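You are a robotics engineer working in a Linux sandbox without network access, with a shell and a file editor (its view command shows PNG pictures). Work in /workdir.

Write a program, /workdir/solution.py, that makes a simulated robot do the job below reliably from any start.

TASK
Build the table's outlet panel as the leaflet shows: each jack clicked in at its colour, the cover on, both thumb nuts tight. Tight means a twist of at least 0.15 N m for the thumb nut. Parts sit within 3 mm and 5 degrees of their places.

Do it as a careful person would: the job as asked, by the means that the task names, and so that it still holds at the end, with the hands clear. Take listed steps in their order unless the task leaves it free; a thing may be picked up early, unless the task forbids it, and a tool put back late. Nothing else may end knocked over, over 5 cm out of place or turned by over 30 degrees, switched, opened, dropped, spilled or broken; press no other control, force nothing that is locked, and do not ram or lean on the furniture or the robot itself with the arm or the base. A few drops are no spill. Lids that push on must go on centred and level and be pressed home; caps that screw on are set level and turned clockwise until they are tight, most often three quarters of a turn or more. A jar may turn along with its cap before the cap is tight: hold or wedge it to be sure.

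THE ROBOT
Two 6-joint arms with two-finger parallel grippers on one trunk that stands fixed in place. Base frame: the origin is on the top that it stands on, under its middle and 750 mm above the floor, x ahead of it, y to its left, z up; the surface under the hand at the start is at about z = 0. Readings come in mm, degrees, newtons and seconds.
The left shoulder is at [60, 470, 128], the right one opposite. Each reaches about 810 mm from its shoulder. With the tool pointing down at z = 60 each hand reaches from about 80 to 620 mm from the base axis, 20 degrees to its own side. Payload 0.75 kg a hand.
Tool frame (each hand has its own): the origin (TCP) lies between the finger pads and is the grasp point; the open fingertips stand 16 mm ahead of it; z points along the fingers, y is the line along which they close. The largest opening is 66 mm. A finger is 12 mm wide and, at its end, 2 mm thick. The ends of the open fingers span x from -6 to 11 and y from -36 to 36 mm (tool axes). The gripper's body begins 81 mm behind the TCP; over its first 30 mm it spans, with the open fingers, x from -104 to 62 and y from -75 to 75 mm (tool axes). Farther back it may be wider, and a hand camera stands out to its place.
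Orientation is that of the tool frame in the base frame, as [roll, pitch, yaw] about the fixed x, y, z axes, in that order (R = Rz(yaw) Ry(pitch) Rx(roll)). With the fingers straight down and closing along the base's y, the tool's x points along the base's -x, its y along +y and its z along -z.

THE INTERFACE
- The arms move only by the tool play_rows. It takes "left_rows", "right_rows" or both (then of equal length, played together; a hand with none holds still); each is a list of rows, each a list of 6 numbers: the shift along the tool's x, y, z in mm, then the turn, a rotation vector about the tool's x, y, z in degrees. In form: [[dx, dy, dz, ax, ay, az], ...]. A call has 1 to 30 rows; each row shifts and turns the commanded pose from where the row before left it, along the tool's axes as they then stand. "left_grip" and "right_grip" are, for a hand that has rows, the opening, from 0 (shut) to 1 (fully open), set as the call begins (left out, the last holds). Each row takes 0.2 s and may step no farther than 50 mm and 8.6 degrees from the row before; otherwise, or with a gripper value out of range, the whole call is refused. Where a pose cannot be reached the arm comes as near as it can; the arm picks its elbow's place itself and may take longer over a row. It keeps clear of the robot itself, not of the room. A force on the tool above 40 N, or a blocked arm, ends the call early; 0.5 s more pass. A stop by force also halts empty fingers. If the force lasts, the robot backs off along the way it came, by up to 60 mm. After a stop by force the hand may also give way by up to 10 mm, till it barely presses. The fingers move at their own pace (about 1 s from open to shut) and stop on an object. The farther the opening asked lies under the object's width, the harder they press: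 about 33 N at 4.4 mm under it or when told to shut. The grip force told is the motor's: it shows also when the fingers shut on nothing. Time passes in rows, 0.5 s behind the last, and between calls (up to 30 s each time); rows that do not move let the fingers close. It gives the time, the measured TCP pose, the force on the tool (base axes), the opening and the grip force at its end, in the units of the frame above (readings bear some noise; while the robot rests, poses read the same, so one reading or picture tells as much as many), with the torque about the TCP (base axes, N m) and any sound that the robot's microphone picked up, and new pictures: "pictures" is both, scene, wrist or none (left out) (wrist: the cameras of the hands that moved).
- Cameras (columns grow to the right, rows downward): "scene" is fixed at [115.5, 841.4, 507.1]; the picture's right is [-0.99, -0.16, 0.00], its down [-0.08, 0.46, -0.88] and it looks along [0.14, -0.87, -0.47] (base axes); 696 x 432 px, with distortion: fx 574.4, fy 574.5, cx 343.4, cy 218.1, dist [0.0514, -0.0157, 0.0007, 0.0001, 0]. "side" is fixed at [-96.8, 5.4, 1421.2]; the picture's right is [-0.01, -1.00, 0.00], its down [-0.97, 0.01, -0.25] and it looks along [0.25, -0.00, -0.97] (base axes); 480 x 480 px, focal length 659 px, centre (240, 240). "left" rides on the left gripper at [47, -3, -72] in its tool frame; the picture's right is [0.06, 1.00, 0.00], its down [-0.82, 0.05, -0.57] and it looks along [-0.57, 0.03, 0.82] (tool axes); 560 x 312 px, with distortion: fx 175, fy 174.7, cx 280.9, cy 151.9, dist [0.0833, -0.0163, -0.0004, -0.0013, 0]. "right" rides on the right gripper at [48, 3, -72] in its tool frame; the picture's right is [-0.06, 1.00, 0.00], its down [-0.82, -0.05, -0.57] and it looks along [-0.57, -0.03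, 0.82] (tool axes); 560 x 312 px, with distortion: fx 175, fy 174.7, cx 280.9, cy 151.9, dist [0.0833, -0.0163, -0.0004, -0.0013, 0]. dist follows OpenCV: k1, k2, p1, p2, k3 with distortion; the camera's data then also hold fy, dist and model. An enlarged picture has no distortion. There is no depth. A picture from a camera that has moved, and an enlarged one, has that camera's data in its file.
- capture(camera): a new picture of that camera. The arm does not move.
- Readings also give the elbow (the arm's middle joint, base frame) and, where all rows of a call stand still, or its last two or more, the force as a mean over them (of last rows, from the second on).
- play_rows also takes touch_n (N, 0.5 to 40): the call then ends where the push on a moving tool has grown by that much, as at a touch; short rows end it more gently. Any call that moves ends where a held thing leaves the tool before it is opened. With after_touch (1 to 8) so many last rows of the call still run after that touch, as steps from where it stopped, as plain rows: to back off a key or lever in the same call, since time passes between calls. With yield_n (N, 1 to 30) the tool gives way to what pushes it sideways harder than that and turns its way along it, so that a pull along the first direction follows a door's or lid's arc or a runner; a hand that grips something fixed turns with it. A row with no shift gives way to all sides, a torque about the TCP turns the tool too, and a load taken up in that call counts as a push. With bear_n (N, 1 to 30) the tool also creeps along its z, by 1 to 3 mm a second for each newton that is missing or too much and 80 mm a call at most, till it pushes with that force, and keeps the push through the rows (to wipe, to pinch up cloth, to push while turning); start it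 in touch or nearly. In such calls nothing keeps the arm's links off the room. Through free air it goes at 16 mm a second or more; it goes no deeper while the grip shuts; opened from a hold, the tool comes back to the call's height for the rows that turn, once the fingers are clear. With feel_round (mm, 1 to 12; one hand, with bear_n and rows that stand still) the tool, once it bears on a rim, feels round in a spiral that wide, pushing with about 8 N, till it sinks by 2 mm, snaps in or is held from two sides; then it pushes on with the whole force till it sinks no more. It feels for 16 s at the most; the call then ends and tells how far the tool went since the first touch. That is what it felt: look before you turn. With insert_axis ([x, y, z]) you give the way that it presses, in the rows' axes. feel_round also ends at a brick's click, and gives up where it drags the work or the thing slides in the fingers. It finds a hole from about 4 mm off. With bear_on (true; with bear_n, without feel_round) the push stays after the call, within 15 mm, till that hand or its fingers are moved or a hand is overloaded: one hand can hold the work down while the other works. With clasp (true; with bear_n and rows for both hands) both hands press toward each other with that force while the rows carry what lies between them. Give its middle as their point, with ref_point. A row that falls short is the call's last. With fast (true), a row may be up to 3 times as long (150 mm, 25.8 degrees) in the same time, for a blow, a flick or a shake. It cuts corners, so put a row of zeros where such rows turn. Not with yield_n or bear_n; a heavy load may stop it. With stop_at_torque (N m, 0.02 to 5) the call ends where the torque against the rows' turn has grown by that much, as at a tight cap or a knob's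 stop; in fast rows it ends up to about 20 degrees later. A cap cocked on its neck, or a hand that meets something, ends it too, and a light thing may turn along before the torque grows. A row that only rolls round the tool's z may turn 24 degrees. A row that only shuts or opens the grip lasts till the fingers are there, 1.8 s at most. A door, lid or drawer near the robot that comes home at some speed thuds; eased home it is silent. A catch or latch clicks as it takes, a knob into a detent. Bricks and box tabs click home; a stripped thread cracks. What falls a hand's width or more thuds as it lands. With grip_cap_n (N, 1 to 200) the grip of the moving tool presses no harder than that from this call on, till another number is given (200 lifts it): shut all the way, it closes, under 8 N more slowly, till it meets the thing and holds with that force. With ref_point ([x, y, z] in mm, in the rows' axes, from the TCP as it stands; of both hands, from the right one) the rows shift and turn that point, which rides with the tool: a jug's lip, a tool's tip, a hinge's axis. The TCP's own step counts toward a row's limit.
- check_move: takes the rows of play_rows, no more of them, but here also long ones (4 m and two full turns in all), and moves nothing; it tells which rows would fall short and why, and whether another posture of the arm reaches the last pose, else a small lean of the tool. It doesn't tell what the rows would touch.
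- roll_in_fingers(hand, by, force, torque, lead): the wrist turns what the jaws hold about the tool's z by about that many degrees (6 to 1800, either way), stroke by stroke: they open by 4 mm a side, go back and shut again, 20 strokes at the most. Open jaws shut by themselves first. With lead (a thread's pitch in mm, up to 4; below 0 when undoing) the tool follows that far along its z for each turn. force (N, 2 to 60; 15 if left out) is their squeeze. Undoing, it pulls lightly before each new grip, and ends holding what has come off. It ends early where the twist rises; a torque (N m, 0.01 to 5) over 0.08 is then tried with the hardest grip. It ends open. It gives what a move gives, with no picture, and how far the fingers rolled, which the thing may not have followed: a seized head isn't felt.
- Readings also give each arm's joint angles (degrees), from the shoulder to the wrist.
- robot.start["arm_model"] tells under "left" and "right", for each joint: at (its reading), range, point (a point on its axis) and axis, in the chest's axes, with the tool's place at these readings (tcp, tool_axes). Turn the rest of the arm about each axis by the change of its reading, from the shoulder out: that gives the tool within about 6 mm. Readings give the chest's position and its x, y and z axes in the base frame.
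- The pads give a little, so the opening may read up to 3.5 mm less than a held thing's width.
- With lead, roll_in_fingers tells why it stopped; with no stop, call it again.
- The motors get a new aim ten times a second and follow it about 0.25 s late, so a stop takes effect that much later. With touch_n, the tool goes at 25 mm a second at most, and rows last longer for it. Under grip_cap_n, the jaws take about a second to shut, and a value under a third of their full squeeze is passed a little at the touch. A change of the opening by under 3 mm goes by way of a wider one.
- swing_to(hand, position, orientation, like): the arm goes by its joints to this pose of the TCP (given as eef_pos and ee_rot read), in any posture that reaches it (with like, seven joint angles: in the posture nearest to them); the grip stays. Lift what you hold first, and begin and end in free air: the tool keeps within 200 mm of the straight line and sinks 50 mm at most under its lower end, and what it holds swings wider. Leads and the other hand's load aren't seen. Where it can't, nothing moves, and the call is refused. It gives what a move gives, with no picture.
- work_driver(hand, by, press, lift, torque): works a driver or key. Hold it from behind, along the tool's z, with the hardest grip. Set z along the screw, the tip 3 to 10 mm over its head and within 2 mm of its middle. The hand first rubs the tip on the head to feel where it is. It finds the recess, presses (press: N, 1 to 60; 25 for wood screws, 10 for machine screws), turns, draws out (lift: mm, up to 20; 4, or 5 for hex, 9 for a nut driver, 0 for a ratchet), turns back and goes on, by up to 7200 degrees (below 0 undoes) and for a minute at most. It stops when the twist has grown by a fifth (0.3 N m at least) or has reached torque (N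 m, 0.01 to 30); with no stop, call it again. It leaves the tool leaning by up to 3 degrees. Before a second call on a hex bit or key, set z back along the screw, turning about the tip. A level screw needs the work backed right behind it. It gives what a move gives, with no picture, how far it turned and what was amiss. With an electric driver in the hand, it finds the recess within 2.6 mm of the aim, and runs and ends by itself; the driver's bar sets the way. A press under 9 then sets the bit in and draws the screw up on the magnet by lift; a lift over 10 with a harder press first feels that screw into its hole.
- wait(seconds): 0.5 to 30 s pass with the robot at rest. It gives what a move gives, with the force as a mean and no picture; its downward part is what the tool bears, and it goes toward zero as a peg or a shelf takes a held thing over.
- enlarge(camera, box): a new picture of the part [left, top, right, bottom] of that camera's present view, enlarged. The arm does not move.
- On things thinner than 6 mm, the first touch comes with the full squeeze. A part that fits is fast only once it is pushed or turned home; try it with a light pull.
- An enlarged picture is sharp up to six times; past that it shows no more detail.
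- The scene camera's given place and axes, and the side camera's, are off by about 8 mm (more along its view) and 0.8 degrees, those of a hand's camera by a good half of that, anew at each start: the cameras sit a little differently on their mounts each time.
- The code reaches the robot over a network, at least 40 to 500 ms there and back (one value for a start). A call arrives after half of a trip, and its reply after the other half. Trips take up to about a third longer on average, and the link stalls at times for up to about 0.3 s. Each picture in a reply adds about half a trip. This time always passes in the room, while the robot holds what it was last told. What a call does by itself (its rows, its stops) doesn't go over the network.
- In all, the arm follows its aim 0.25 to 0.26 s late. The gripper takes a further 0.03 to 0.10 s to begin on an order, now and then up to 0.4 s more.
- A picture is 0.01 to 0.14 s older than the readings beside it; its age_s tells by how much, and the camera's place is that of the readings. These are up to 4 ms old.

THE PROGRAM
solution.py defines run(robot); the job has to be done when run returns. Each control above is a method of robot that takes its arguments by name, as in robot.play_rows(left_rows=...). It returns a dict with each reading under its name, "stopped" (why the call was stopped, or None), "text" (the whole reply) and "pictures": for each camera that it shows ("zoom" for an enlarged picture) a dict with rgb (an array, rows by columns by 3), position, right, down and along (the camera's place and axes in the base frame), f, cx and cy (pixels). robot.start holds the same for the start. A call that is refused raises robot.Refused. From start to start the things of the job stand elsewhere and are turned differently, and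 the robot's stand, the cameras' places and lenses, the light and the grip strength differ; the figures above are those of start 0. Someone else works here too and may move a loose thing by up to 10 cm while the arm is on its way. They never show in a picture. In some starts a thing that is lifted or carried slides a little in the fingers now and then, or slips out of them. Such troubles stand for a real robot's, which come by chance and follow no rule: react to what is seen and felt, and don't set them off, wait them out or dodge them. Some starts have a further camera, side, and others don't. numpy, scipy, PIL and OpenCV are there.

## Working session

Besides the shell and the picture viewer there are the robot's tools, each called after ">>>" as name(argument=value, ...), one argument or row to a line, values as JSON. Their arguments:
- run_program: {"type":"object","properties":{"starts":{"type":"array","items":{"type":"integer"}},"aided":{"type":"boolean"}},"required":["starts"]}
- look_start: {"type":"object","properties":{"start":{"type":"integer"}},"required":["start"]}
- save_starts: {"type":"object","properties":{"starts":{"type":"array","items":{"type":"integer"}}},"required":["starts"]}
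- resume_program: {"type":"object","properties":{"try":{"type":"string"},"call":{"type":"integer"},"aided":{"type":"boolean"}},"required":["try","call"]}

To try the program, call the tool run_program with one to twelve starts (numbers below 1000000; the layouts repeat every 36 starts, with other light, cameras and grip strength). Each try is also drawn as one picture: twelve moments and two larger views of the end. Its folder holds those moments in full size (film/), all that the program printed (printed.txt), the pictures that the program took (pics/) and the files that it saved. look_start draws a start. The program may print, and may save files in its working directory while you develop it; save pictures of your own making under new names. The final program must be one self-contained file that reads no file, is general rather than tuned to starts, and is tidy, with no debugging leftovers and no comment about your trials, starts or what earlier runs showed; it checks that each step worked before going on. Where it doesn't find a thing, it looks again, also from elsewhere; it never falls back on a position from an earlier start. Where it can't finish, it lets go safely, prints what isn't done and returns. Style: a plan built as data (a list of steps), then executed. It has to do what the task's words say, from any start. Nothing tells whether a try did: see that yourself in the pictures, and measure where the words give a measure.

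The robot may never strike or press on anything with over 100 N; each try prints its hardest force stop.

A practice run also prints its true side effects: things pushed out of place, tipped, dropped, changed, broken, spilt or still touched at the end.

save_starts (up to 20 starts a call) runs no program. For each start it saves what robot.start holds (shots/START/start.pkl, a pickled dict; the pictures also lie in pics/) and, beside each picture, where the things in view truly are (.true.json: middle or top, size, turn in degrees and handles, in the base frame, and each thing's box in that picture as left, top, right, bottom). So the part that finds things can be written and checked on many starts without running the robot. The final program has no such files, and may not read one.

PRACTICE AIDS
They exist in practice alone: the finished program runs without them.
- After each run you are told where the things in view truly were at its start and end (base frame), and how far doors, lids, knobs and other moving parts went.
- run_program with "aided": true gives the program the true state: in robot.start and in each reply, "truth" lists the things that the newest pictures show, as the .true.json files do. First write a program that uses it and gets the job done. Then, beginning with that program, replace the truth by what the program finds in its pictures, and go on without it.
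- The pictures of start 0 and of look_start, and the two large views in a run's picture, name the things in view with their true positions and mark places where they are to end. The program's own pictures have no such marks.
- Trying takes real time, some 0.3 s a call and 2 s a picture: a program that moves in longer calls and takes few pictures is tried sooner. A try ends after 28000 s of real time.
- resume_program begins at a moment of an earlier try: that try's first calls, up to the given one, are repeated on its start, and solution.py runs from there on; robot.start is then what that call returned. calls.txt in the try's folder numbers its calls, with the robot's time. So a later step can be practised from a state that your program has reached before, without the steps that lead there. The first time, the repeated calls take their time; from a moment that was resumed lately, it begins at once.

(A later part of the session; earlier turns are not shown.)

```bash
cd /workdir && ls src dev && wc -l src/* && cat dev/build.sh && cat dev/e20.py dev/e25.py dev/sub.py
```

```text
dev:
build.sh
data.py
ds.py
e1.py
e10.py
e11.py
e12.py
e13.py
e2.py
e20.py
e22.py
e23.py
e24.py
e25.py
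e3.py
e4.py
e5.py
e6.py
e7.py
e8.py
e9.py
ed.py
ev.sh
explib.py
fall.py
logger.py
m1.py
sh.py
sub.py
sum.py
t1.py
t10.py
t100.py
t101.py
t102.py
t103.py
t11.py
t12.py
t13.py
t14.py
t15.py
t16.py
t17.py
t18.py
t19.py
t2.py
t20.py
t21.py
t22.py
t23.py
t24.py
t25.py
t26.py
t27.py
t28.py
t29.py
t3.py
t30.py
t31.py
t32.py
t33.py
t34.py
t35.py
t36.py
t37.py
t38.py
t39.py
t4.py
t40.py
t41.py
t42.py
t43.py
t44.py
t45.py
t46.py
t47.py
t48.py
t49.py
t5.py
t50.py
t51.py
t52.py
t53.py
t54.py
t6.py
t60.py
t61.py
t62.py
t63.py
t64.py
t65.py
t66.py
t67.py
t68.py
t69.py
t7.py
t70.py
t71.py
t72.py
t73.py
t74.py
t75.py
t76.py
t77.py
t78.py
t79.py
t8.py
t80.py
t81.py
t82.py
t83.py
t84.py
t85.py
t86.py
t86a.py
t87.py
t88.py
t89.py
t9.py
t90.py
t91.py
t92.py
t93.py
t94.py
t95.py
t96.py
t97.py
t98.py
t99.py
two.sh
viewlib.py
vis.py

src:
a_geom.py
b_models.py
c_fit.py
d_kin.py
e_arm.py
f_calib.py
g_find.py
gg_fall.py
h_plan.py
i_look.py
j_work.py
k_fit.py
z_plan.py
    73 src/a_geom.py
   181 src/b_models.py
   207 src/c_fit.py
    55 src/d_kin.py
   263 src/e_arm.py
   129 src/f_calib.py
   219 src/g_find.py
   129 src/gg_fall.py
   126 src/h_plan.py
   234 src/i_look.py
   239 src/j_work.py
   307 src/k_fit.py
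    38 src/z_plan.py
  2200 total
#!/bin/bash
cd /workdir; python3 - "$@" <<'P'
import glob,sys
parts=[open(f).read().rstrip('\n') for f in sorted(glob.glob('src/[a-z]*_*.py'))+['dev/logger.py']+['dev/'+a for a in sys.argv[1:]]]
s='import os\nos.environ["OMP_NUM_THREADS"]=os.environ["OPENBLAS_NUM_THREADS"]="1"\n'+'\n\n\n'.join(parts)+'\n'
compile(s,'s','exec'); open('solution.py','w').write(s)
P
date
_run=run; _co=Fitter.carry_out; CAP=[10**9,0]; T0=time.time()
class Cap(Exception): pass
_ga0=Proxy.__getattr__
def _capped(s,name):
    if s.n>CAP[0] or (CAP[0]<10**9 and time.time()-T0>LIMIT*60): CAP[0]=10**9; raise Cap('cap')
    return _ga0(s,name)
Proxy.__getattr__=_capped
def _carry(b,*step):
    i=PLAN.index(Step(*step))
    if i==0: dump(b,'cal')
    if i in SUB.get(start_no(),range(18)):
        CAP[0]=PX[0].n+PER_STEP
        try: _co(b,*step)
        except (Cap,Trouble) as t:
            CAP[0]=10**9; print('GAVE UP',i,t); note('GAVEUP',i,t); CAP[1]+=1
            if CAP[1]>2 or time.time()-T0>LIMIT*60: raise
            b.withdraw()
        CAP[0]=10**9; dump(b,i)
Fitter.carry_out=_carry
def run(robot):
    import resource
    robot=Proxy(robot); t0=time.time()
    try: _run(robot)
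    finally:
        print('t',robot.t,round(time.time()-t0),round(time.process_time()),resource.getrusage(0).ru_maxrss//1000,'MB'); save()
# drops injected: DROP={start:[step indices]}
_hover=Handler.hover; ARM=[False]; DONE=set(); CUR=[None]; RNG=np.random.default_rng(int(time.time()))
def _h(self,T,height):
    if CUR[0] in DROP.get(start_no(),()) and CUR[0] not in DONE: ARM[0]=self.grasp.width
    try: return _hover(self,T,height)
    finally: ARM[0]=False
Handler.hover=_h
_co2=Fitter.carry_out
def _c2(b,*step):
    CUR[0]=PLAN.index(Step(*step)); _co2(b,*step)
Fitter.carry_out=_c2
_ga=Proxy.__getattr__
def _g(s,name):
    f=_ga(s,name)
    if name!='play_rows': return f
    def g(**k):
        hand='left' if 'left_rows' in k else 'right'; rows=k[hand+'_rows']
        if not ARM[0]: return f(**k)
        w=ARM[0]; ARM[0]=False; DONE.add(CUR[0]); n=int(RNG.integers(0,2))
        f(**{hand+'_rows':rows[:n]+[[0.0]*6]*2,hand+'_grip':min(1,(w+6)/66)})
        r=f(**{hand+'_rows':[[0.0]*6],hand+'_grip':0.0}); note('DROPPED',CUR[0],r[hand+'_eef_pos'])
        return {**r,'stopped':'the thing left the tool (injected)'}
    return g
Proxy.__getattr__=_g
SUB={}; DROP={}; PER_STEP=400; LIMIT=60
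```

```bash
cd /workdir && cat src/k_fit.py src/z_plan.py
```

```text
# ---------------------------------------------------------------- fitting the parts

NUT_TORQUE, NUT_PITCH, NUT_SINK, NUT_GRIP, ROLL_RANGE = 0.22, 1.0, 4.7, 5.5, 155.0
NUDGES = np.array(list(product(np.linspace(-2, 2, 21), repeat=2)))


def bell(offsets, width):
    return np.exp(-0.5 * norm(offsets / width) ** 2)


class Fitter(Handler):
    """The actions of the plan. Each takes a thing, the base that it goes on, and its seat in the base's frame."""

    def __init__(self, robot):
        super().__init__(robot)
        self.jacks = []

    def sight(self, view, base, shift=1.0):
        """Measures where the panel lies in the frame of the arm that took this view."""
        below = apply(inv(self.chassis.T), self.busy.tool[:3, 3]) * (1, 1, 0)
        spread = spread_of((shift, shift, 1.5), (0.3, 0.3, shift / 4), below)
        others = self.around(view, self.chassis, *(thing for thing in self.things if thing.fitted))
        T, found, _ = fit(view, self.panel(), levelled(self.chassis.T), spread, others, searches=2 + (shift > 2))
        note("  chassis", "%.2f" % found, step_of(inv(levelled(self.chassis.T)) @ T))
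        if found < 0.4:
            raise Trouble("the chassis is not where it was")
        self.shift_panel(T)
        if base is not self.chassis:
            spread = spread_of((0.6, 0.6, 0.2), (0.2, 0.2, 0.7))
            T, found, _ = fit(view, base.shape, base.T, spread, self.around(view, base), searches=1)
            note("  base", "%.2f" % found, step_of(inv(base.T) @ T))
            base.T = T if found > 0.4 else base.T

    def offset(self, goal):
        """The held thing's pose in the frame of its goal."""
        return inv(goal) @ self.busy.tool @ inv(self.hold)

    def miss(self, goal):
        """How far the held thing's foot is at most from lying over its goal."""
        size = self.held.shape.size * (self.held.name != "nut")
        corners = np.array([(x, y, 0) for x in (-0.5, 0.5) for y in (-0.5, 0.5)]) * size
        note("  miss", step_of(self.offset(goal)))
        return abs(apply(self.offset(goal), corners) - corners)[:, :2].max()

    def line_up(self, base, seat, height, far, least, guided):
        """Brings the held thing this high over its seat, or, guided by a stud, without leaving that.

        Tells whether the pictures show it there."""
        arm, kind = self.busy, KINDS[self.held.name]
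        run, run_up = (6, 0) if guided else (max(24, kind.clear + 5 - height), RUN_UP)
        for attempt in range(7):
            arm.settle_on(raised(base.T @ seat @ self.hold, height), run, run_up=run_up)
            view = arm.picture()
            if self.feel_hold(view.together_with(far)) < least:
                return False
            self.sight(view, base)
            if self.offset(base.T @ seat)[2, 3] > height + 6:
                return False
            if self.miss(base.T @ seat) < (0.65 if height < 40 else 0.9) + 0.15 * attempt:
                return True
        return False

    def sinks(self, goal, gates):
        """Lowers the held thing gate by gate, so that it never bears hard on a rim; tells whether it passed all."""
        arm = self.busy
        for aim, limit in gates:
            arm.move(raised(goal @ self.hold, aim), 3)
            if arm.opening < self.grasp.width / 2:
                raise Trouble(f"the {self.held.name} left the fingers")
            if self.offset(goal)[2, 3] > limit:
                return False
        return True

    def goes_in(self, base, aim):
        """One try at the way in: whether the held thing got home, or None if it could not be lined up."""
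        kind = KINDS[self.held.name]
        far, near, clearest = self.hover(base.T @ aim, kind.clear + 8)
        if clearest < 0.5:
            return None
        self.sight(near, base, 2.5)
        for stage, (height, gates) in enumerate(kind.stages):
            if not self.line_up(base, aim, height, far, max(clearest - 0.25, 0.5) * (stage == 0), stage > 0):
                return None
            if not self.sinks(base.T @ aim, gates):
                return False
        return True

    def lower_into(self, base, seat, holds=lambda: True):
        """Brings the held thing down into its seat; after a miss it aims where the way in most likely is."""
        arm, name, play = self.busy, self.held.name, KINDS[self.held.name].play
        likeliest = self.dice.normal(0, 0.15 * min(self.tries, 3), 2)
        odds, blind = bell(NUDGES @ levelled(self.hold)[:2, :2] - likeliest, (0.8, 0.5)), 0
        for _ in range(8 if lean_of(self.hold) > 163 else 4):
            nudge = play * NUDGES[(bell(NUDGES[:, None] - NUDGES, 0.5) @ odds).argmax()]
            home = self.goes_in(base, seat @ pose((*nudge, 0)))
            note("down", name, nudge, step_of(self.offset(base.T @ seat)), arm.reply[arm.hand + "_force"], home)
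            if home is not None:
                odds *= 1 - 0.9 * bell(NUDGES - self.offset(base.T @ seat)[:2, 3] / play, 0.5)
            if home and holds():
                return
            arm.must(arm.lift())
            blind += home is None
            if blind == 3:
                break
        raise Trouble(f"the {name} does not go in")

    def check_seat(self, thing, base, seat):
        """Marks the thing as fitted if a picture shows it in its seat."""
        view, thing.T = self.busy.picture(), base.T @ seat
        self.sight(view, base, 2.5)
        thing.T = base.T @ seat
        self.expect(view, thing, 2.5, 2)
        off = step_of(inv(base.T @ seat) @ thing.T)
        note("SEATED", thing.name, off)
        if norm(off[:2]) > 3 or abs(off[2]) > 3.3 or norm(off[3:]) > 4.5:
            raise Trouble(f"the {thing.name} is not in its seat")
        thing.T, thing.fitted = base.T @ seat, True

    def insert(self, thing, base, seat):
        if not thing.fitted:
            seat = self.fetch(thing, base, seat)
            self.lower_into(base, seat)
            self.let_go()
            self.check_seat(thing, base, seat)
        self.secure_jacks()

    def jacks_fast(self):
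        """Whether every jack in its port was heard to click in, and none to pop out again."""
        heard = "".join(arm.heard for arm in self.arms)
        return heard.count("snap") - heard.count("pop") >= len(self.jacks)

    def push_until_click(self, T):
        """Leads the tool ever farther beyond T, so that it pushes ever harder, until no click is missing."""
        arm = self.busy
        for beyond in (0, 5, 10):
            stopped = arm.move(raised(T, -beyond), 3)
            note("push", beyond, step_of(inv(T) @ arm.tool)[:3], arm.reply[arm.hand + "_force"], arm.heard)
            if stopped or self.jacks_fast():
                break

    def press(self, thing):
        """Presses on a jack's top with both fingertips."""
        top, options = raised(inv(self.chassis.T) @ thing.T, thing.shape.size[2]), []
        for arm, heading, tilt in product(self.arms, (0, 180), range(-30, 31, 5)):
            hold = holding(heading, tilt, np.zeros(3))
            lowest = min((apply(hold, (FINGER_X + x, 0, FINGER_TIP)) for x in (-5, 5)), key=lambda p: p[2])
            T = top @ pose(-lowest * (0.7 if tilt else 0, 0, 1)) @ hold
            options.append((posture(arm, self.chassis.T @ T) + abs(tilt) / 3 + 5 * (arm is not self.busy), arm, T))
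        _, arm, T = min(options, key=lambda option: option[0])
        note("PRESS", thing.name)
        self.use(arm)
        arm.travel(arm.joints_for(raised(self.chassis.T @ T, 40)), opening=10.6)
        self.sight(arm.picture(), self.chassis, 2.5)
        for _ in range(2):
            arm.settle_on(raised(self.chassis.T @ T, 12), 20)
        self.push_until_click(raised(self.chassis.T @ T, -4))
        arm.must(arm.lift())
        arm.hold_still(3, opening=30)

    def secure_jacks(self):
        """Presses the jacks, the latest first, while a click is missing; tells whether all are then fast."""
        for jack in self.jacks[::-1]:
            if not self.jacks_fast():
                self.press(jack)
        return self.jacks_fast()

    def click_in(self, thing, base, seat):
        if not thing.fitted:
            seat = self.fetch(thing, base, seat)
            self.lower_into(base, seat)
            thing.T, thing.fitted = base.T @ seat, True
            self.jacks.append(thing)
            self.push_until_click(raised(thing.T @ self.hold, -4))
            self.let_go()
        if not (self.secure_jacks() or self.secure_jacks()):
            thing.fitted = False
            self.jacks.remove(thing)
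            raise Trouble(f"the {thing.name} did not click in")

    def twist(self):
        """Turns the held nut clockwise through the wrist's range; tells whether it resisted as a tight one does."""
        arm = self.busy
        stopped = arm.follow((np.r_[arm.wish[:5], ROLL_RANGE], 40), stop_at_torque=NUT_TORQUE)
        note("twist", arm.q[5], step_of(inv(self.chassis.T @ flat(np.sign(apply(inv(self.chassis.T), arm.tool[:3, 3])[0]) * STUD_X, 0, COVER_TOP)) @ arm.tool @ pose((0, 0, FINGER_TIP)))[:3], arm.reply[arm.hand + "_force"], arm.reply[arm.hand + "_ft_torque"][2] * 100, (stopped or "")[:60])
        return "torque" in stopped if stopped else arm.reply[arm.hand + "_ft_torque"][2] > NUT_TORQUE

    def pull(self):
        """Leads the tool a little way up; returns the force that holds it back, the joints' friction included."""
        arm = self.busy
        arm.follow((arm.joints_for(raised(arm.tool, 10), arm.q[5]), 3))
        return -arm.hold_still(3)[arm.hand + "_mean force"][2]

    def start_nut(self, thing, base, seat):
        """Sets a nut on its stud and gives it a first turn, until a light pull shows that the thread has taken it."""
        start = self.fetch(thing, base, raised(seat, STUD_TOP - COVER_TOP - NUT_SINK))
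        arm = self.busy
        start = start @ flat(0, 0, 0, arm.joints_for(base.T @ start @ self.hold)[5] + ROLL_RANGE)
        far = self.hover(base.T @ start, 20)[0]
        self.sight(far, base, 2.5)
        stud = base.T @ levelled(seat)
        seen, found, _ = fit(far, STUD, stud, spread_of((0.8, 0.8, 0.3), 0.01), searches=1)
        note("stud", "%.2f" % found, step_of(inv(stud) @ seen)[:3])
        start = pose((*(inv(stud) @ seen)[:2, 3] * 0.8 * (found > 0.45), 0)) @ start
        friction = self.pull()

        def holds():
            arm.move(raised(arm.tool_at(arm.wish), -3), 3)
            self.twist()
            wander = norm(self.offset(base.T @ start)[:2, 3])
            drag = self.pull() - friction
            note("THREAD", wander, drag, friction)
            if wander < 3.5 and drag > 3.5:
                return True
            arm.follow((np.r_[arm.joints_for(raised(arm.tool, 1))[:5], -ROLL_RANGE - 14], 40))
            if wander > 3.5:
                raise Trouble("the nut missed its stud and may sit crooked in the fingers")
            return False

        self.lower_into(base, start, holds)
        thing.T, thing.fitted = raised(base.T @ start, -NUT_PITCH), True
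        self.let_go()

    def regrip(self, thing, base, seat):
        """Takes the nut on its stud anew, with the wrist turned back; returns how high it stands above its seat."""
        arm = self.busy
        hold = holding(0, 0, (0, 0, NUT_GRIP)) @ pose((FINGER_X, 0, 0))
        hold = flat(0, 0, 0, arm.joints_for(base.T @ seat @ hold)[5] + ROLL_RANGE) @ hold
        arm.travel(arm.joints_for(raised(base.T @ seat @ hold, 50), -ROLL_RANGE), opening=36)
        for attempt in range(4):
            arm.settle_on(raised(base.T @ seat @ hold, 18), 20)
            view = arm.picture()
            self.sight(view, base, 1 if attempt else 3)
            miss = step_of(inv(raised(base.T @ seat @ hold, 18)) @ arm.tool)
            if norm(miss[:2]) < 1:
                break
        T, found, _ = fit(view, thing.shape, thing.T, spread_of((0.8, 0.8, 2), 0.3))
        height = (inv(base.T @ seat) @ T)[2, 3]
        note("regrip", attempt, miss[:3], "%.2f" % found, height)
        if found < 0.4:
            raise Trouble("the nut is not seen on its stud")
        arm.must(arm.move(base.T @ seat @ hold, 4))
        arm.hold_still(1, opening=0)
        arm.hold_still(1)
        thing.T = raised(base.T @ seat, max(height - NUT_PITCH, 0))
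        self.held, self.grasp = thing, Grasp(arm, hold, thing.shape.size[0], 36, 0)
        return height

    def tighten(self, thing, base, seat):
        """Turns a started nut stroke by stroke, until it is down and has stopped two strokes running."""
        self.use(min(self.arms, key=lambda arm: arm.bearing((base.T @ seat)[:3, 3])[1]))
        stops = 0
        for _ in range(14):
            height = self.regrip(thing, base, seat)
            stops = stops + 1 if self.twist() and height < 3.5 else 0
            self.let_go()
            if stops == 2:
                thing.T = base.T @ seat
                return
        raise Trouble("the nut does not get tight")

    def part_for(self, name, place):
        """The part of that name that already sits at this place, or else a loose one."""
        def usable():
            return [t for t in self.things if t.name == name and (not t.fitted or norm(t.T[:2, 3] - place[:2, 3]) < 10)]

        if not usable():
            self.find_all([name] + [thing.name for thing in self.things])
        if not usable():
            raise Trouble(f"the {name} was not found")
        return max(usable(), key=lambda thing: thing.fitted)

    def recover(self, thing):
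        """Frees the hand after a trouble, and finds the panel and the thing again."""
        self.free_hand()
        self.find_panel()
        if thing and (not thing.fitted or thing.name == "nut"):
            view = self.look_at(thing.middle, 200, slant=15) if thing.fitted or self.tries % 3 else None
            if not (view and self.relocate(view, thing, 4, 4, 0.45 if thing.fitted else 0.6 - 0.02 * self.tries)):
                self.find_again(thing)

    def screw_on(self, thing, base, seat):
        if not thing.fitted:
            self.start_nut(thing, base, seat)
        self.tighten(thing, base, seat)

    def carry_out(self, action, part, base, seat):
        base, thing = next(thing for thing in [self.chassis] + self.things if thing.name == base), None
        for self.tries in range(9):
            try:
                if self.tries:
                    self.recover(thing)
                thing = self.part_for(part, base.T @ flat(*seat))
                return action(self, thing, base, flat(*seat))
            except (Trouble, self.robot.Refused) as trouble:
                print(f"Trouble: {trouble}.")
                note("TROUBLE", trouble)
        raise Trouble(f"the {part} could not be fitted")

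    def withdraw(self):
        """Lets go of anything still held, and takes both hands well clear."""
        for action in [self.free_hand] * (self.busy is not None) + [arm.park for arm in self.arms]:
            for _ in range(2):
                try:
                    action()
                    break
                except (Trouble, self.robot.Refused) as trouble:
                    print(f"Trouble: {trouble}.")
# ---------------------------------------------------------------- the plan

Step = namedtuple("Step", "action part base seat")
PLAN = [
    Step(Fitter.insert, "barrier", "chassis", (0, 0, BAY_FLOOR)),
    Step(Fitter.insert, "mains", "chassis", (-124.4, 0, BAY_FLOOR)),
    Step(Fitter.insert, "mains", "chassis", (-76.9, 0, BAY_FLOOR)),
    Step(Fitter.insert, "fuse", "chassis", (-40.65, 0, BAY_FLOOR)),
    Step(Fitter.insert, "charger", "chassis", (-15.65, 0, BAY_FLOOR)),
    Step(Fitter.insert, "video", "chassis", (15.65, 0, BAY_FLOOR)),
    Step(Fitter.insert, "blank", "chassis", (135.65, 0, BAY_FLOOR)),
    Step(Fitter.insert, "white carrier", "chassis", (51.9, 0, BAY_FLOOR)),
    Step(Fitter.insert, "black carrier", "chassis", (99.4, 0, BAY_FLOOR)),
    Step(Fitter.click_in, "red jack", "white carrier", (-PORT_X, PORT_Y, PORT_FLOOR)),
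    Step(Fitter.click_in, "yellow jack", "white carrier", (PORT_X, PORT_Y, PORT_FLOOR)),
    Step(Fitter.click_in, "blue jack", "black carrier", (-PORT_X, PORT_Y, PORT_FLOOR)),
    Step(Fitter.click_in, "green jack", "black carrier", (PORT_X, PORT_Y, PORT_FLOOR)),
    Step(Fitter.insert, "end block", "chassis", (STUD_X, 0, BAY_FLOOR)),
    Step(Fitter.insert, "end block", "chassis", (-STUD_X, 0, BAY_FLOOR)),
    Step(Fitter.insert, "cover", "chassis", (0, 0, COVER_FOOT)),
    Step(Fitter.screw_on, "nut", "chassis", (STUD_X, 0, COVER_TOP)),
    Step(Fitter.screw_on, "nut", "chassis", (-STUD_X, 0, COVER_TOP)),
]


def run(robot):
    fitter, left_to_do = Fitter(robot), list(PLAN)
    try:
        fitter.calibrate()
        fitter.find_all([step.part for step in PLAN])
        while left_to_do:
            fitter.carry_out(*left_to_do[0])
            left_to_do.pop(0)
        print("The outlet panel is built.")
    except Exception as trouble:
        note("FAIL", traceback.format_exc()[-1500:])
        print(f"Stopped: {trouble}. Not fitted: {', '.join(step.part for step in left_to_do)}.")
    fitter.withdraw()
```

```bash
cd /workdir && cat src/h_plan.py src/i_look.py
```

```text
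# ---------------------------------------------------------------- choosing grasps

# tip: how high the fingertips hold the part for fitting it; across: the axes along which they may close then,
# with their costs; turns: the turns under which it is the same; slide: how it may shift and turn in the fingers.
# clear: the height above its seat at which it clears all else; play: how roomy the way in is; stages: for each
# rim on the way in, the height at which it is lined up, and the gates (aim, limit) that it must then sink to.
Kind = namedtuple("Kind", "tip across turns slide clear play stages")
INTO_BAY = (17, ((4, 7.5), (-2, 4)))
MODULE = Kind(17, {1: 0}, (0, 180), (3, 0.3, 3, 0.4, 5, 0.4), 40, 1.0, (INTO_BAY,))
JACK = MODULE._replace(tip=21.5, across={1: 0, 0: 5}, clear=20, stages=((23, ((10, 13.5), (-2, 10))),))
KINDS = dict.fromkeys(("mains", "fuse", "charger", "video", "blank"), MODULE) | {
    "white carrier": MODULE._replace(turns=(0,)), "black carrier": MODULE._replace(turns=(0,)),
    "barrier": MODULE._replace(across={0: 0, 1: 25}, clear=16),
    "end block": MODULE._replace(clear=48, stages=((51, ((37, 41),)), INTO_BAY)),
    "red jack": JACK, "yellow jack": JACK, "blue jack": JACK, "green jack": JACK,
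    "cover": Kind(8, {1: 0}, (0, 180), (3, 0.3, 1, 0.3, 2, 0.4), 36, 1.0, ((28, ((14, 17.5), (7, 10.5), (-3, 3.7))),)),
    "nut": Kind(3, {1: 0}, (0, 120, 240), (2.5, 0.3, 1, 0.2, 0.2, 0.2), 7, 1.5, ((10, ((-1, 7),)),))}

Grasp = namedtuple("Grasp", "arm hold width opening cost square", defaults=(True,))


def corners_of(shape, T):
    return apply(T, shape.corners.reshape(-1, 3))


class Room:
    """What stands on the table, as boxes, to keep the hands clear of."""

    def __init__(self, things, chassis, arms):
        boxes = [(thing.T, thing.shape.lo.min(0), thing.shape.hi.max(0)) for thing in things]
        boxes += [(chassis, (-187, -25.5, 0), (187, 25.5, BAY_TOP)), (chassis, (-187, -46, 0), (187, 46, BAY_FLOOR))]
        boxes += [(chassis, (x - 3, -3, 0), (x + 3, 3, STUD_TOP)) for x in (-STUD_X, STUD_X)]
        boxes += [(np.eye(4), (-45, -45, 0), (45, 45, 600)), (np.eye(4), (-58, -58, 0), (58, 58, 60))]
        self.back = np.array([inv(b[0]) for b in boxes])
        self.lo, self.hi = (np.array([b[i] for b in boxes], float) for i in (1, 2))
        self.shoulders = [arm.kin.shoulder[:2] for arm in arms]
        self.leaflet = arms[0].leaflet

    def gap(self, points):
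        local = np.einsum("bij,pj->bpi", self.back[:, :3, :3], points) + self.back[:, None, :3, 3]
        beyond = np.maximum(self.lo[:, None] - local, local - self.hi[:, None])
        gaps = [(norm(np.maximum(beyond, 0)) + np.minimum(beyond.max(2), 0)).min(), 2 * points[:, 2].min() + 2]
        for at in self.shoulders:
            out = norm(points[:, :2] - at)
            gaps += [np.maximum(out - 98, points[:, 2] - 20).min(), (out - 55).min()]
        return min(gaps)

    def cost(self, tool, opening):
        """Grows as the hand comes near anything; infinite where it would touch."""
        points = hand_points(opening)
        world, body = apply(tool, points), points[:, 2] < -60
        gap = min(self.gap(world[~body]), self.gap(world[body]) - 4)
        return np.inf if gap < 0.5 else 60 / gap + max(self.leaflet.depth(tool), 0) / 1.5


def holding(heading, tilt, tip):
    """The tool's pose in a part's frame, with the fingertips' middle at tip."""
    R = down(heading, tilt)
    return pose(tip - R @ (FINGER_X, 0, FINGER_TIP), R)


def posture(arm, T):
    """The cost of working at this tool pose and coming down on it."""
    low, high = arm.joints_for(T), arm.joints_for(raised(T, 85))
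    if not (arm.reaches(low) and arm.reaches(high) and abs(low[5] - high[5]) < 90 and low[4] > 20):
        return np.inf
    return max(0, 58 - low[2]) / 2 + max(0, abs(low[5]) - 150) / 2


def underside(shape, T):
    """In the part's frame: the middle of the side that it rests on at T, with z pointing up from there."""
    up = np.sign(T[2, :3]) * (np.arange(3) == abs(T[2, :3]).argmax())
    level = np.eye(3)[np.flatnonzero(up == 0)[0]]
    return pose((0, 0, shape.size[2] / 2) - up * shape.size / 2, np.c_[level, np.cross(up, level), up])


def grasps(arms, thing, T, room, fitting):
    """The ways to take the thing at T, best first: for fitting it, or else for moving or tipping it."""
    size, kind, found = thing.shape.size, KINDS[thing.name], []
    frame, axes, tilts, headings = np.eye(4), kind.across, range(-35, 36, 5), (0, 180)
    if not fitting:
        frame = underside(thing.shape, T)
        size, axes = abs(frame[:3, :3].T @ size), {0: 0, 1: 0}
        tilts = (0, 10, -10, 20, -20, 30, -30, 40, -40, 45, -45, 50, -50)
    if thing.name == "nut" and fitting:
        tilts, headings = (0,), range(0, 360, 30)
    for axis, heading, tilt in product(axes, headings, tilts):
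        if size[axis] > FULL_OPENING - 10:
            continue
        height = kind.tip if lean_of(T) < 30 and abs(tilt) < 40 else max(size[2] / 2 - 3, 1.5)
        hold = frame @ holding(heading + 90 * (axis == 0), tilt, (0, 0, height + 5 * abs(np.sin(np.radians(tilt)))))
        if thing.name == "nut" and fitting:
            hold = hold @ pose((FINGER_X, 0, 0))
        by_its_ends = abs(hold[2, 1]) > 0.7
        price = {size[axis] + play: room.cost(T @ hold, size[axis] + play) + extra + 40 * by_its_ends for play, extra in ((14, 0), (7, 6))}
        opening = min(price, key=price.get)
        for arm in arms if np.isfinite(price[opening]) else ():
            cost = posture(arm, T @ hold) + price[opening] + (tilt ** 2 / 12 if fitting else abs(tilt) / 3) + axes[axis]
            if np.isfinite(cost):
                found.append(Grasp(arm, hold, size[axis], opening, cost))
    return sorted(found, key=lambda g: g.cost)


def skew_grasps(arms, thing, room):
    """Ways to take a thing that stands too near an arm's foot to be taken square: from outside, across its corners."""
    arm, found = min(arms, key=lambda a: a.bearing(thing.middle)[1]), []
    frame = flat(*thing.middle[:2], 0, arm.bearing(thing.middle)[0])
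    corners = apply(inv(frame), corners_of(thing.shape, thing.T))
    (outer, _, top), width = corners.max(0), np.ptp(corners[:, 1])
    for tilt, share, play in product((20, 30), (0, 0.25, 0.5), (8, 4)):
        T, opening = frame @ holding(0, tilt, (share * outer, 0, 0.6 * top)), min(width + play, FULL_OPENING)
        cost = posture(arm, T) + room.cost(T, opening) + 40 * share - play
        found += [Grasp(arm, inv(thing.T) @ T, width, opening, cost, False)] * bool(np.isfinite(cost))
    return sorted(found, key=lambda g: g.cost)


def best_route(choices, goals, room, permits=lambda grasp: True):
    """The cheapest (cost, grasp, goal) that takes a thing to one of the goals."""
    best = (np.inf, None, None)
    for grasp in choices:
        for goal in goals if grasp.cost < best[0] else ():
            cost = grasp.cost + posture(grasp.arm, goal @ grasp.hold)
            if cost < best[0]:
                cost += room.cost(goal @ grasp.hold, grasp.width + 7)
                best = (cost, grasp, goal) if cost < best[0] and permits(grasp) else best
    return best
# ---------------------------------------------------------------- keeping track of the table

# The spots that the cameras look at, as rings round a shoulder: (radius, bearings outward from straight ahead).
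SURVEYS = (((170, (80, 30, -20, -80)), (300, (-83, -48, -13, 22)), (430, (17, -8, -33, -58, -80)), (560, (-66, -43, -20, 3))),
           ((140, (110, 55, -50, -105)), (240, (-100, -65, -30, 5, 45)), (365, (28, 0, -24, -46, -69, -92)),
            (495, (-88, -70, -50, -31, -10, 12))))


class Bench:
    """The arms, and what is known of the things on the table."""

    def __init__(self, robot):
        self.robot, self.leaflet = robot, Leaflet()
        self.arms = [Arm(robot, hand, self.leaflet) for hand in ("left", "right")]
        self.calibration = Calibration(self.arms)
        self.things, self.chassis, self.busy, self.maps, self.tries = [], None, None, [], 0

    def use(self, arm):
        """Sends the other arm out of the way."""
        if self.busy is not arm:
            self.arms[arm is self.arms[0]].park()
        self.busy = arm

    def calibrate(self):
        for arm in self.arms[::-1]:
            self.use(arm)
            arm.sync()
            self.calibration.first_look(arm)
            self.calibration.tour(arm)
        self.chassis = Thing("chassis", self.calibration.chassis)
        self.leaflet.narrow_down(self.chassis.T, [])

    def room(self, without=None):
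        return Room([t for t in self.things if t is not without], self.chassis.T, self.arms)

    def around(self, view, *without):
        """The things that may hide others in this view."""
        near = [t for t in self.things + [self.chassis] if t not in without]
        return [(t.shape, t.T) for t in near if t.shape.size[0] > 100 or
                np.all(abs(view.pixels(t.middle) - view.centre) < view.centre + 100)]

    def nearest_arm(self, point):
        return min(self.arms, key=lambda arm: arm.bearing(point)[1] - 60 * (arm is self.busy))

    def look_at(self, point, distance, arm=None, heading=None, slant=0, box=WIDE_BOX):
        arm = arm or self.nearest_arm(point)
        self.use(arm)
        q = arm.facing(np.asarray(point, float), distance, heading, slant)
        if q is None:
            return None
        arm.travel(q, opening=FULL_OPENING, may_fall_short=True)
        return arm.picture(box)

    def survey(self, rings):
        views = []
        for arm in sorted(self.arms, key=lambda a: a is not self.busy):
            outward = np.sign(arm.kin.shoulder[1])
            spots = [arm.kin.shoulder[:2] + r * about_z(outward * a)[:2, 0] for r, bearings in rings for a in bearings]
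            views += [self.look_at((x, y, 20), 340, arm) for x, y in spots if y < 475]
        views = [view for view in views if view]
        self.maps += [Roughness(view) for view in views]
        return views

    def in_reach(self, point):
        return 95 < min(arm.bearing(point)[1] for arm in self.arms) < 680 and point[0] > -60 and point[1] < 520

    def may_be(self, thing, lost=None):
        """Tells whether a loose thing could be there; one that is askew may lie on the panel or the cover."""
        known = [t for t in self.things + [self.chassis] if t is not lost and t.near(thing)]
        bearing = [t for t in known if thing.askew and (t.fitted or t.shape.size[0] > 100)]
        if not self.in_reach(thing.middle) or any(thing.overlaps(t) for t in known if t not in bearing):
            return False
        return thing.rests_on(bearing) if thing.askew else -8 < corners_of(thing.shape, thing.T)[:, 2].min() < 15

    def look_closer(self, thing, may_lie, allowed):
        """The thing as a closer view shows it."""
        view = self.look_at(thing.middle, 200, slant=20) if thing.name != "cover" else None
        if view is None:
            return thing
        anew = find_parts([view], {thing.name: (1, may_lie)}, lambda t: thing.overlaps(t) and allowed(t))
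        return max([examine(view, thing.name, thing.T, 3, 4)] + anew[:1], key=lambda t: t.score + 0.05 * t.upright)

    def identify(self, views, wanted, lost=None):
        """The wanted things that the views show on the table, with a closer look at the doubtful."""
        allowed, seen = lambda t: self.may_be(t, lost), []
        for thing in find_parts(views, wanted, allowed):
            (count, may_lie), alike = wanted[thing.name], [t for t in seen if t.name == thing.name]
            enough = sum(t.score > max(0.62, min(thing.score + 0.15, 0.74)) for t in alike) >= count
            if not enough and len(alike) < count + 2:
                seen.append(thing if thing.score > 0.74 and thing.upright else self.look_closer(thing, may_lie, allowed))
                note("cand", thing.name, thing.middle, "%.2f %.2f" % (thing.score, seen[-1].score), round(lean_of(seen[-1].T)))
        chosen = []
        for thing in sorted(seen, key=lambda t: -t.score):
            if (thing.score > max(0.62 - 0.03 * self.tries, 0.5) and not any(thing.overlaps(t) for t in chosen)
                    and sum(t.name == thing.name for t in chosen) < wanted[thing.name][0]):
                chosen.append(thing)
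        return chosen

    def identify_fallen(self, views, lost):
        """The lost thing, turned any way, at the likeliest places in the views, each looked at from three sides."""
        def around(view):
            return self.around(view, lost)

        def evidence(views):
            return [Evidence(view, lost.shape, around(view)) for view in views]

        if lost.name == "cover":
            return [cover for cover in fallen_covers(views, levelled(lost.T), around) if self.may_be(cover, lost)]
        prism, far, seen = Prism(lost.name), evidence(views), []
        places = likely_places(far, lost.name, lambda point: self.in_reach(point) and self.leaflet.clear_of(point))
        for rough, body in sorted((tumble(far, prism, place) for place in places), key=lambda result: -result[0]):
            near = body[:3, 3]
            if rough < 0.4 or len(seen) == 3 or any(t.score > 0.75 or norm(t.middle - near) < prism.size.mean() for t in seen):
                continue
            arm = self.nearest_arm(near)
            aside = 65 * about_z(arm.bearing(near)[0])[:, 1]
            close = [self.look_at(near + side * aside, 200, arm, slant=20 * (side == 0)) for side in (0, -1, 1)]
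            close = [view for view in close if view] or views
            score, body = tumble(evidence(close), prism, near)
            seen.append(as_it_lies(close, lost.name, body, around))
            note("fallen", lost.name, seen[-1].middle, "%.2f %.2f %.2f" % (rough, score, seen[-1].score), round(lean_of(seen[-1].T)), self.may_be(seen[-1], lost))
            seen[-1].score = np.sqrt(np.clip(score, 0, 1) * seen[-1].score) * (1 if self.may_be(seen[-1], lost) else 0.8)
        return seen

    def find_all(self, names):
        """Surveys the table until as many things of each name are known as are listed."""
        for rings in SURVEYS:
            counts = {name: names.count(name) - sum(t.name == name for t in self.things) for name in SHAPES}
            wanted = {name: (count, "jack" in name or (self.tries > 1 and name != "cover")) for name, count in counts.items() if count > 0}
            for thing in self.identify(self.survey(rings), wanted) if wanted else ():
                thing.ends_known = thing.upright and self.tries == 0
                self.things.append(thing)
        self.leaflet.narrow_down(self.chassis.T, self.things)

    def find_again(self, thing):
        """Looks for a thing: on the table round where it was, there in any posture, then all over the table."""
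        def look_round(*shifts):
            views = [self.look_at((*(thing.middle[:2] + shift), 20), 300, slant=10) for shift in shifts]
            return [view for view in views if view]

        def rounds():
            near = look_round((0, 0), (-50, 30))
            yield self.identify(near, wanted, thing) if near else []
            wider = look_round((80, 0), (-40, 100), (-40, -100))
            yield self.identify(near + wider, wanted, thing) if wider else []
            yield self.identify_fallen(near + wider, thing) if near + wider else []
            yield self.identify(self.survey(SURVEYS[self.tries % 2]), wanted, thing)

        wanted, best = {thing.name: (1, thing.name != "cover")}, Thing(thing.name, thing.T)
        for seen, enough in zip(rounds(), (0.76, 0.74, 0.66, 0)):
            best = max([best] + seen, key=lambda t: t.score)
            if best.score > enough:
                break
        if best.score < 0.5:
            raise Trouble(f"the {thing.name} was not found")
        thing.T, thing.askew, thing.fitted, thing.ends_known = best.T, best.askew, False, best.askew

    def close_view(self, thing, out):
        """A view of the thing from close by, from the side that out points to, or None."""
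        for arm in sorted(self.arms, key=lambda a: a.bearing(thing.middle)[1]):
            heading = np.degrees(np.arctan2(-out[1], -out[0]))
            T = pose((*(thing.middle + out)[:2], max(thing.middle[2] + 55, 80)), down(heading))
            if arm.reaches(arm.joints_for(T)):
                self.use(arm)
                if arm.may_go(T):
                    arm.travel(arm.joints_for(T), opening=FULL_OPENING)
                    view = arm.picture()
                    self.expect(view, thing, 4, 4)
                    return view
        return None

    def tell_ends(self, thing):
        """Turns the thing's pose round if a close view shows its foot where its top was taken to be."""
        shape, lying = thing.shape, 45 < lean_of(thing.T) < 135
        for side in (0, 1) if lying or thing.name == "end block" else ():
            view = self.close_view(thing, (45 * thing.T[:3, 2] if lying else 12 * thing.T[:3, 0]) * (1 - 2 * side))
            if view is None:
                continue
            ends = [examine(view, thing.name, T, 1, 1, self.around(view, thing)) for T in (thing.T, end_for_end(shape, thing.T))]
            shown = side if lying else int(thing.overturned)
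            if not lying:
                is_top = fit(view, COUNTERSINK, ends[shown].T, spread_of((0.4, 0.4, 0.05), 0.01), [(shape, ends[shown].T)], 0)[1] < 0.8
            elif bears_marks(shape) and thing.name not in ("nut", "end block"):
                is_top = min(unevenness(view, shape, raised(ends[shown].T, z)) for z in (-1, 0, 1)) > 0.11
            else:
                is_top = ends[shown].score > ends[1 - shown].score
            note("ENDS", thing.name, side, is_top, ends[0].score * 100, ends[1].score * 100)
            thing.T = ends[shown if is_top else 1 - shown].T
            break
        thing.ends_known = True

    def panel(self):
        """The chassis and all that is fitted to it, as one shape."""
        parts = [self.chassis] + [thing for thing in self.things if thing.fitted]
        return Shape([(apply(inv(self.chassis.T) @ thing.T, corners), colour, disc) for thing in parts
                      for corners, colour, disc in zip(thing.shape.corners, thing.shape.colour, thing.shape.disc)], 1.5)

    def find_panel(self):
        """Looks for the chassis again, as it may have been moved."""
        for shift in ((0, 0), (-60, -60), (-60, 60), (60, 0)):
            view = self.look_at((*(self.chassis.T[:2, 3] + shift), 0), 300, heading=0, box=FAR_BOX)
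            if view is not None:
                fits = [fit(view, self.panel(), levelled(rough), spread_of((3, 3, 1), (0.3, 0.3, 1)), searches=3)
                        for rough in (self.chassis.T, chassis_by_strips(view)) if rough is not None]
                T, found, _ = max(fits, key=lambda result: result[1])
                note("panel", ["%.2f" % f[1] for f in fits], step_of(inv(self.chassis.T) @ T))
                if found > 0.55:
                    return self.shift_panel(levelled(T))
        raise Trouble("the chassis was not found")

    def relocate(self, view, thing, shift, angle, least=0.45):
        """Corrects a resting thing's pose from a view; tells whether the view showed it there."""
        seen = examine(view, thing.name, thing.T, shift, angle, self.around(view, thing), 3 if shift > 2 else 2, 0.25,
                       lean=angle + 0.6 if thing.askew else 0.5)
        note("reloc", thing.name, "%.2f" % seen.score, step_of(inv(thing.T) @ seen.T))
        if seen.score > least:
            thing.T = seen.T
        return seen.score > least

    def expect(self, view, thing, shift, angle):
        if view is None or not self.relocate(view, thing, shift, angle):
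            raise Trouble(f"the {thing.name} is not where it was expected")

    def shift_panel(self, T):
        """Takes a new pose of the chassis for all that is fitted to it."""
        change = T @ inv(self.chassis.T)
        for thing in self.things:
            thing.T = change @ thing.T if thing.fitted else thing.T
        self.chassis.T = T

    def clutter(self, points):
        """How strong the edges are that the survey showed at these points on the table."""
        seen = [roughness.at(points) for roughness in self.maps]
        return min((np.percentile(values, 90) for values in seen if np.isfinite(values).all()), default=0.05)
```

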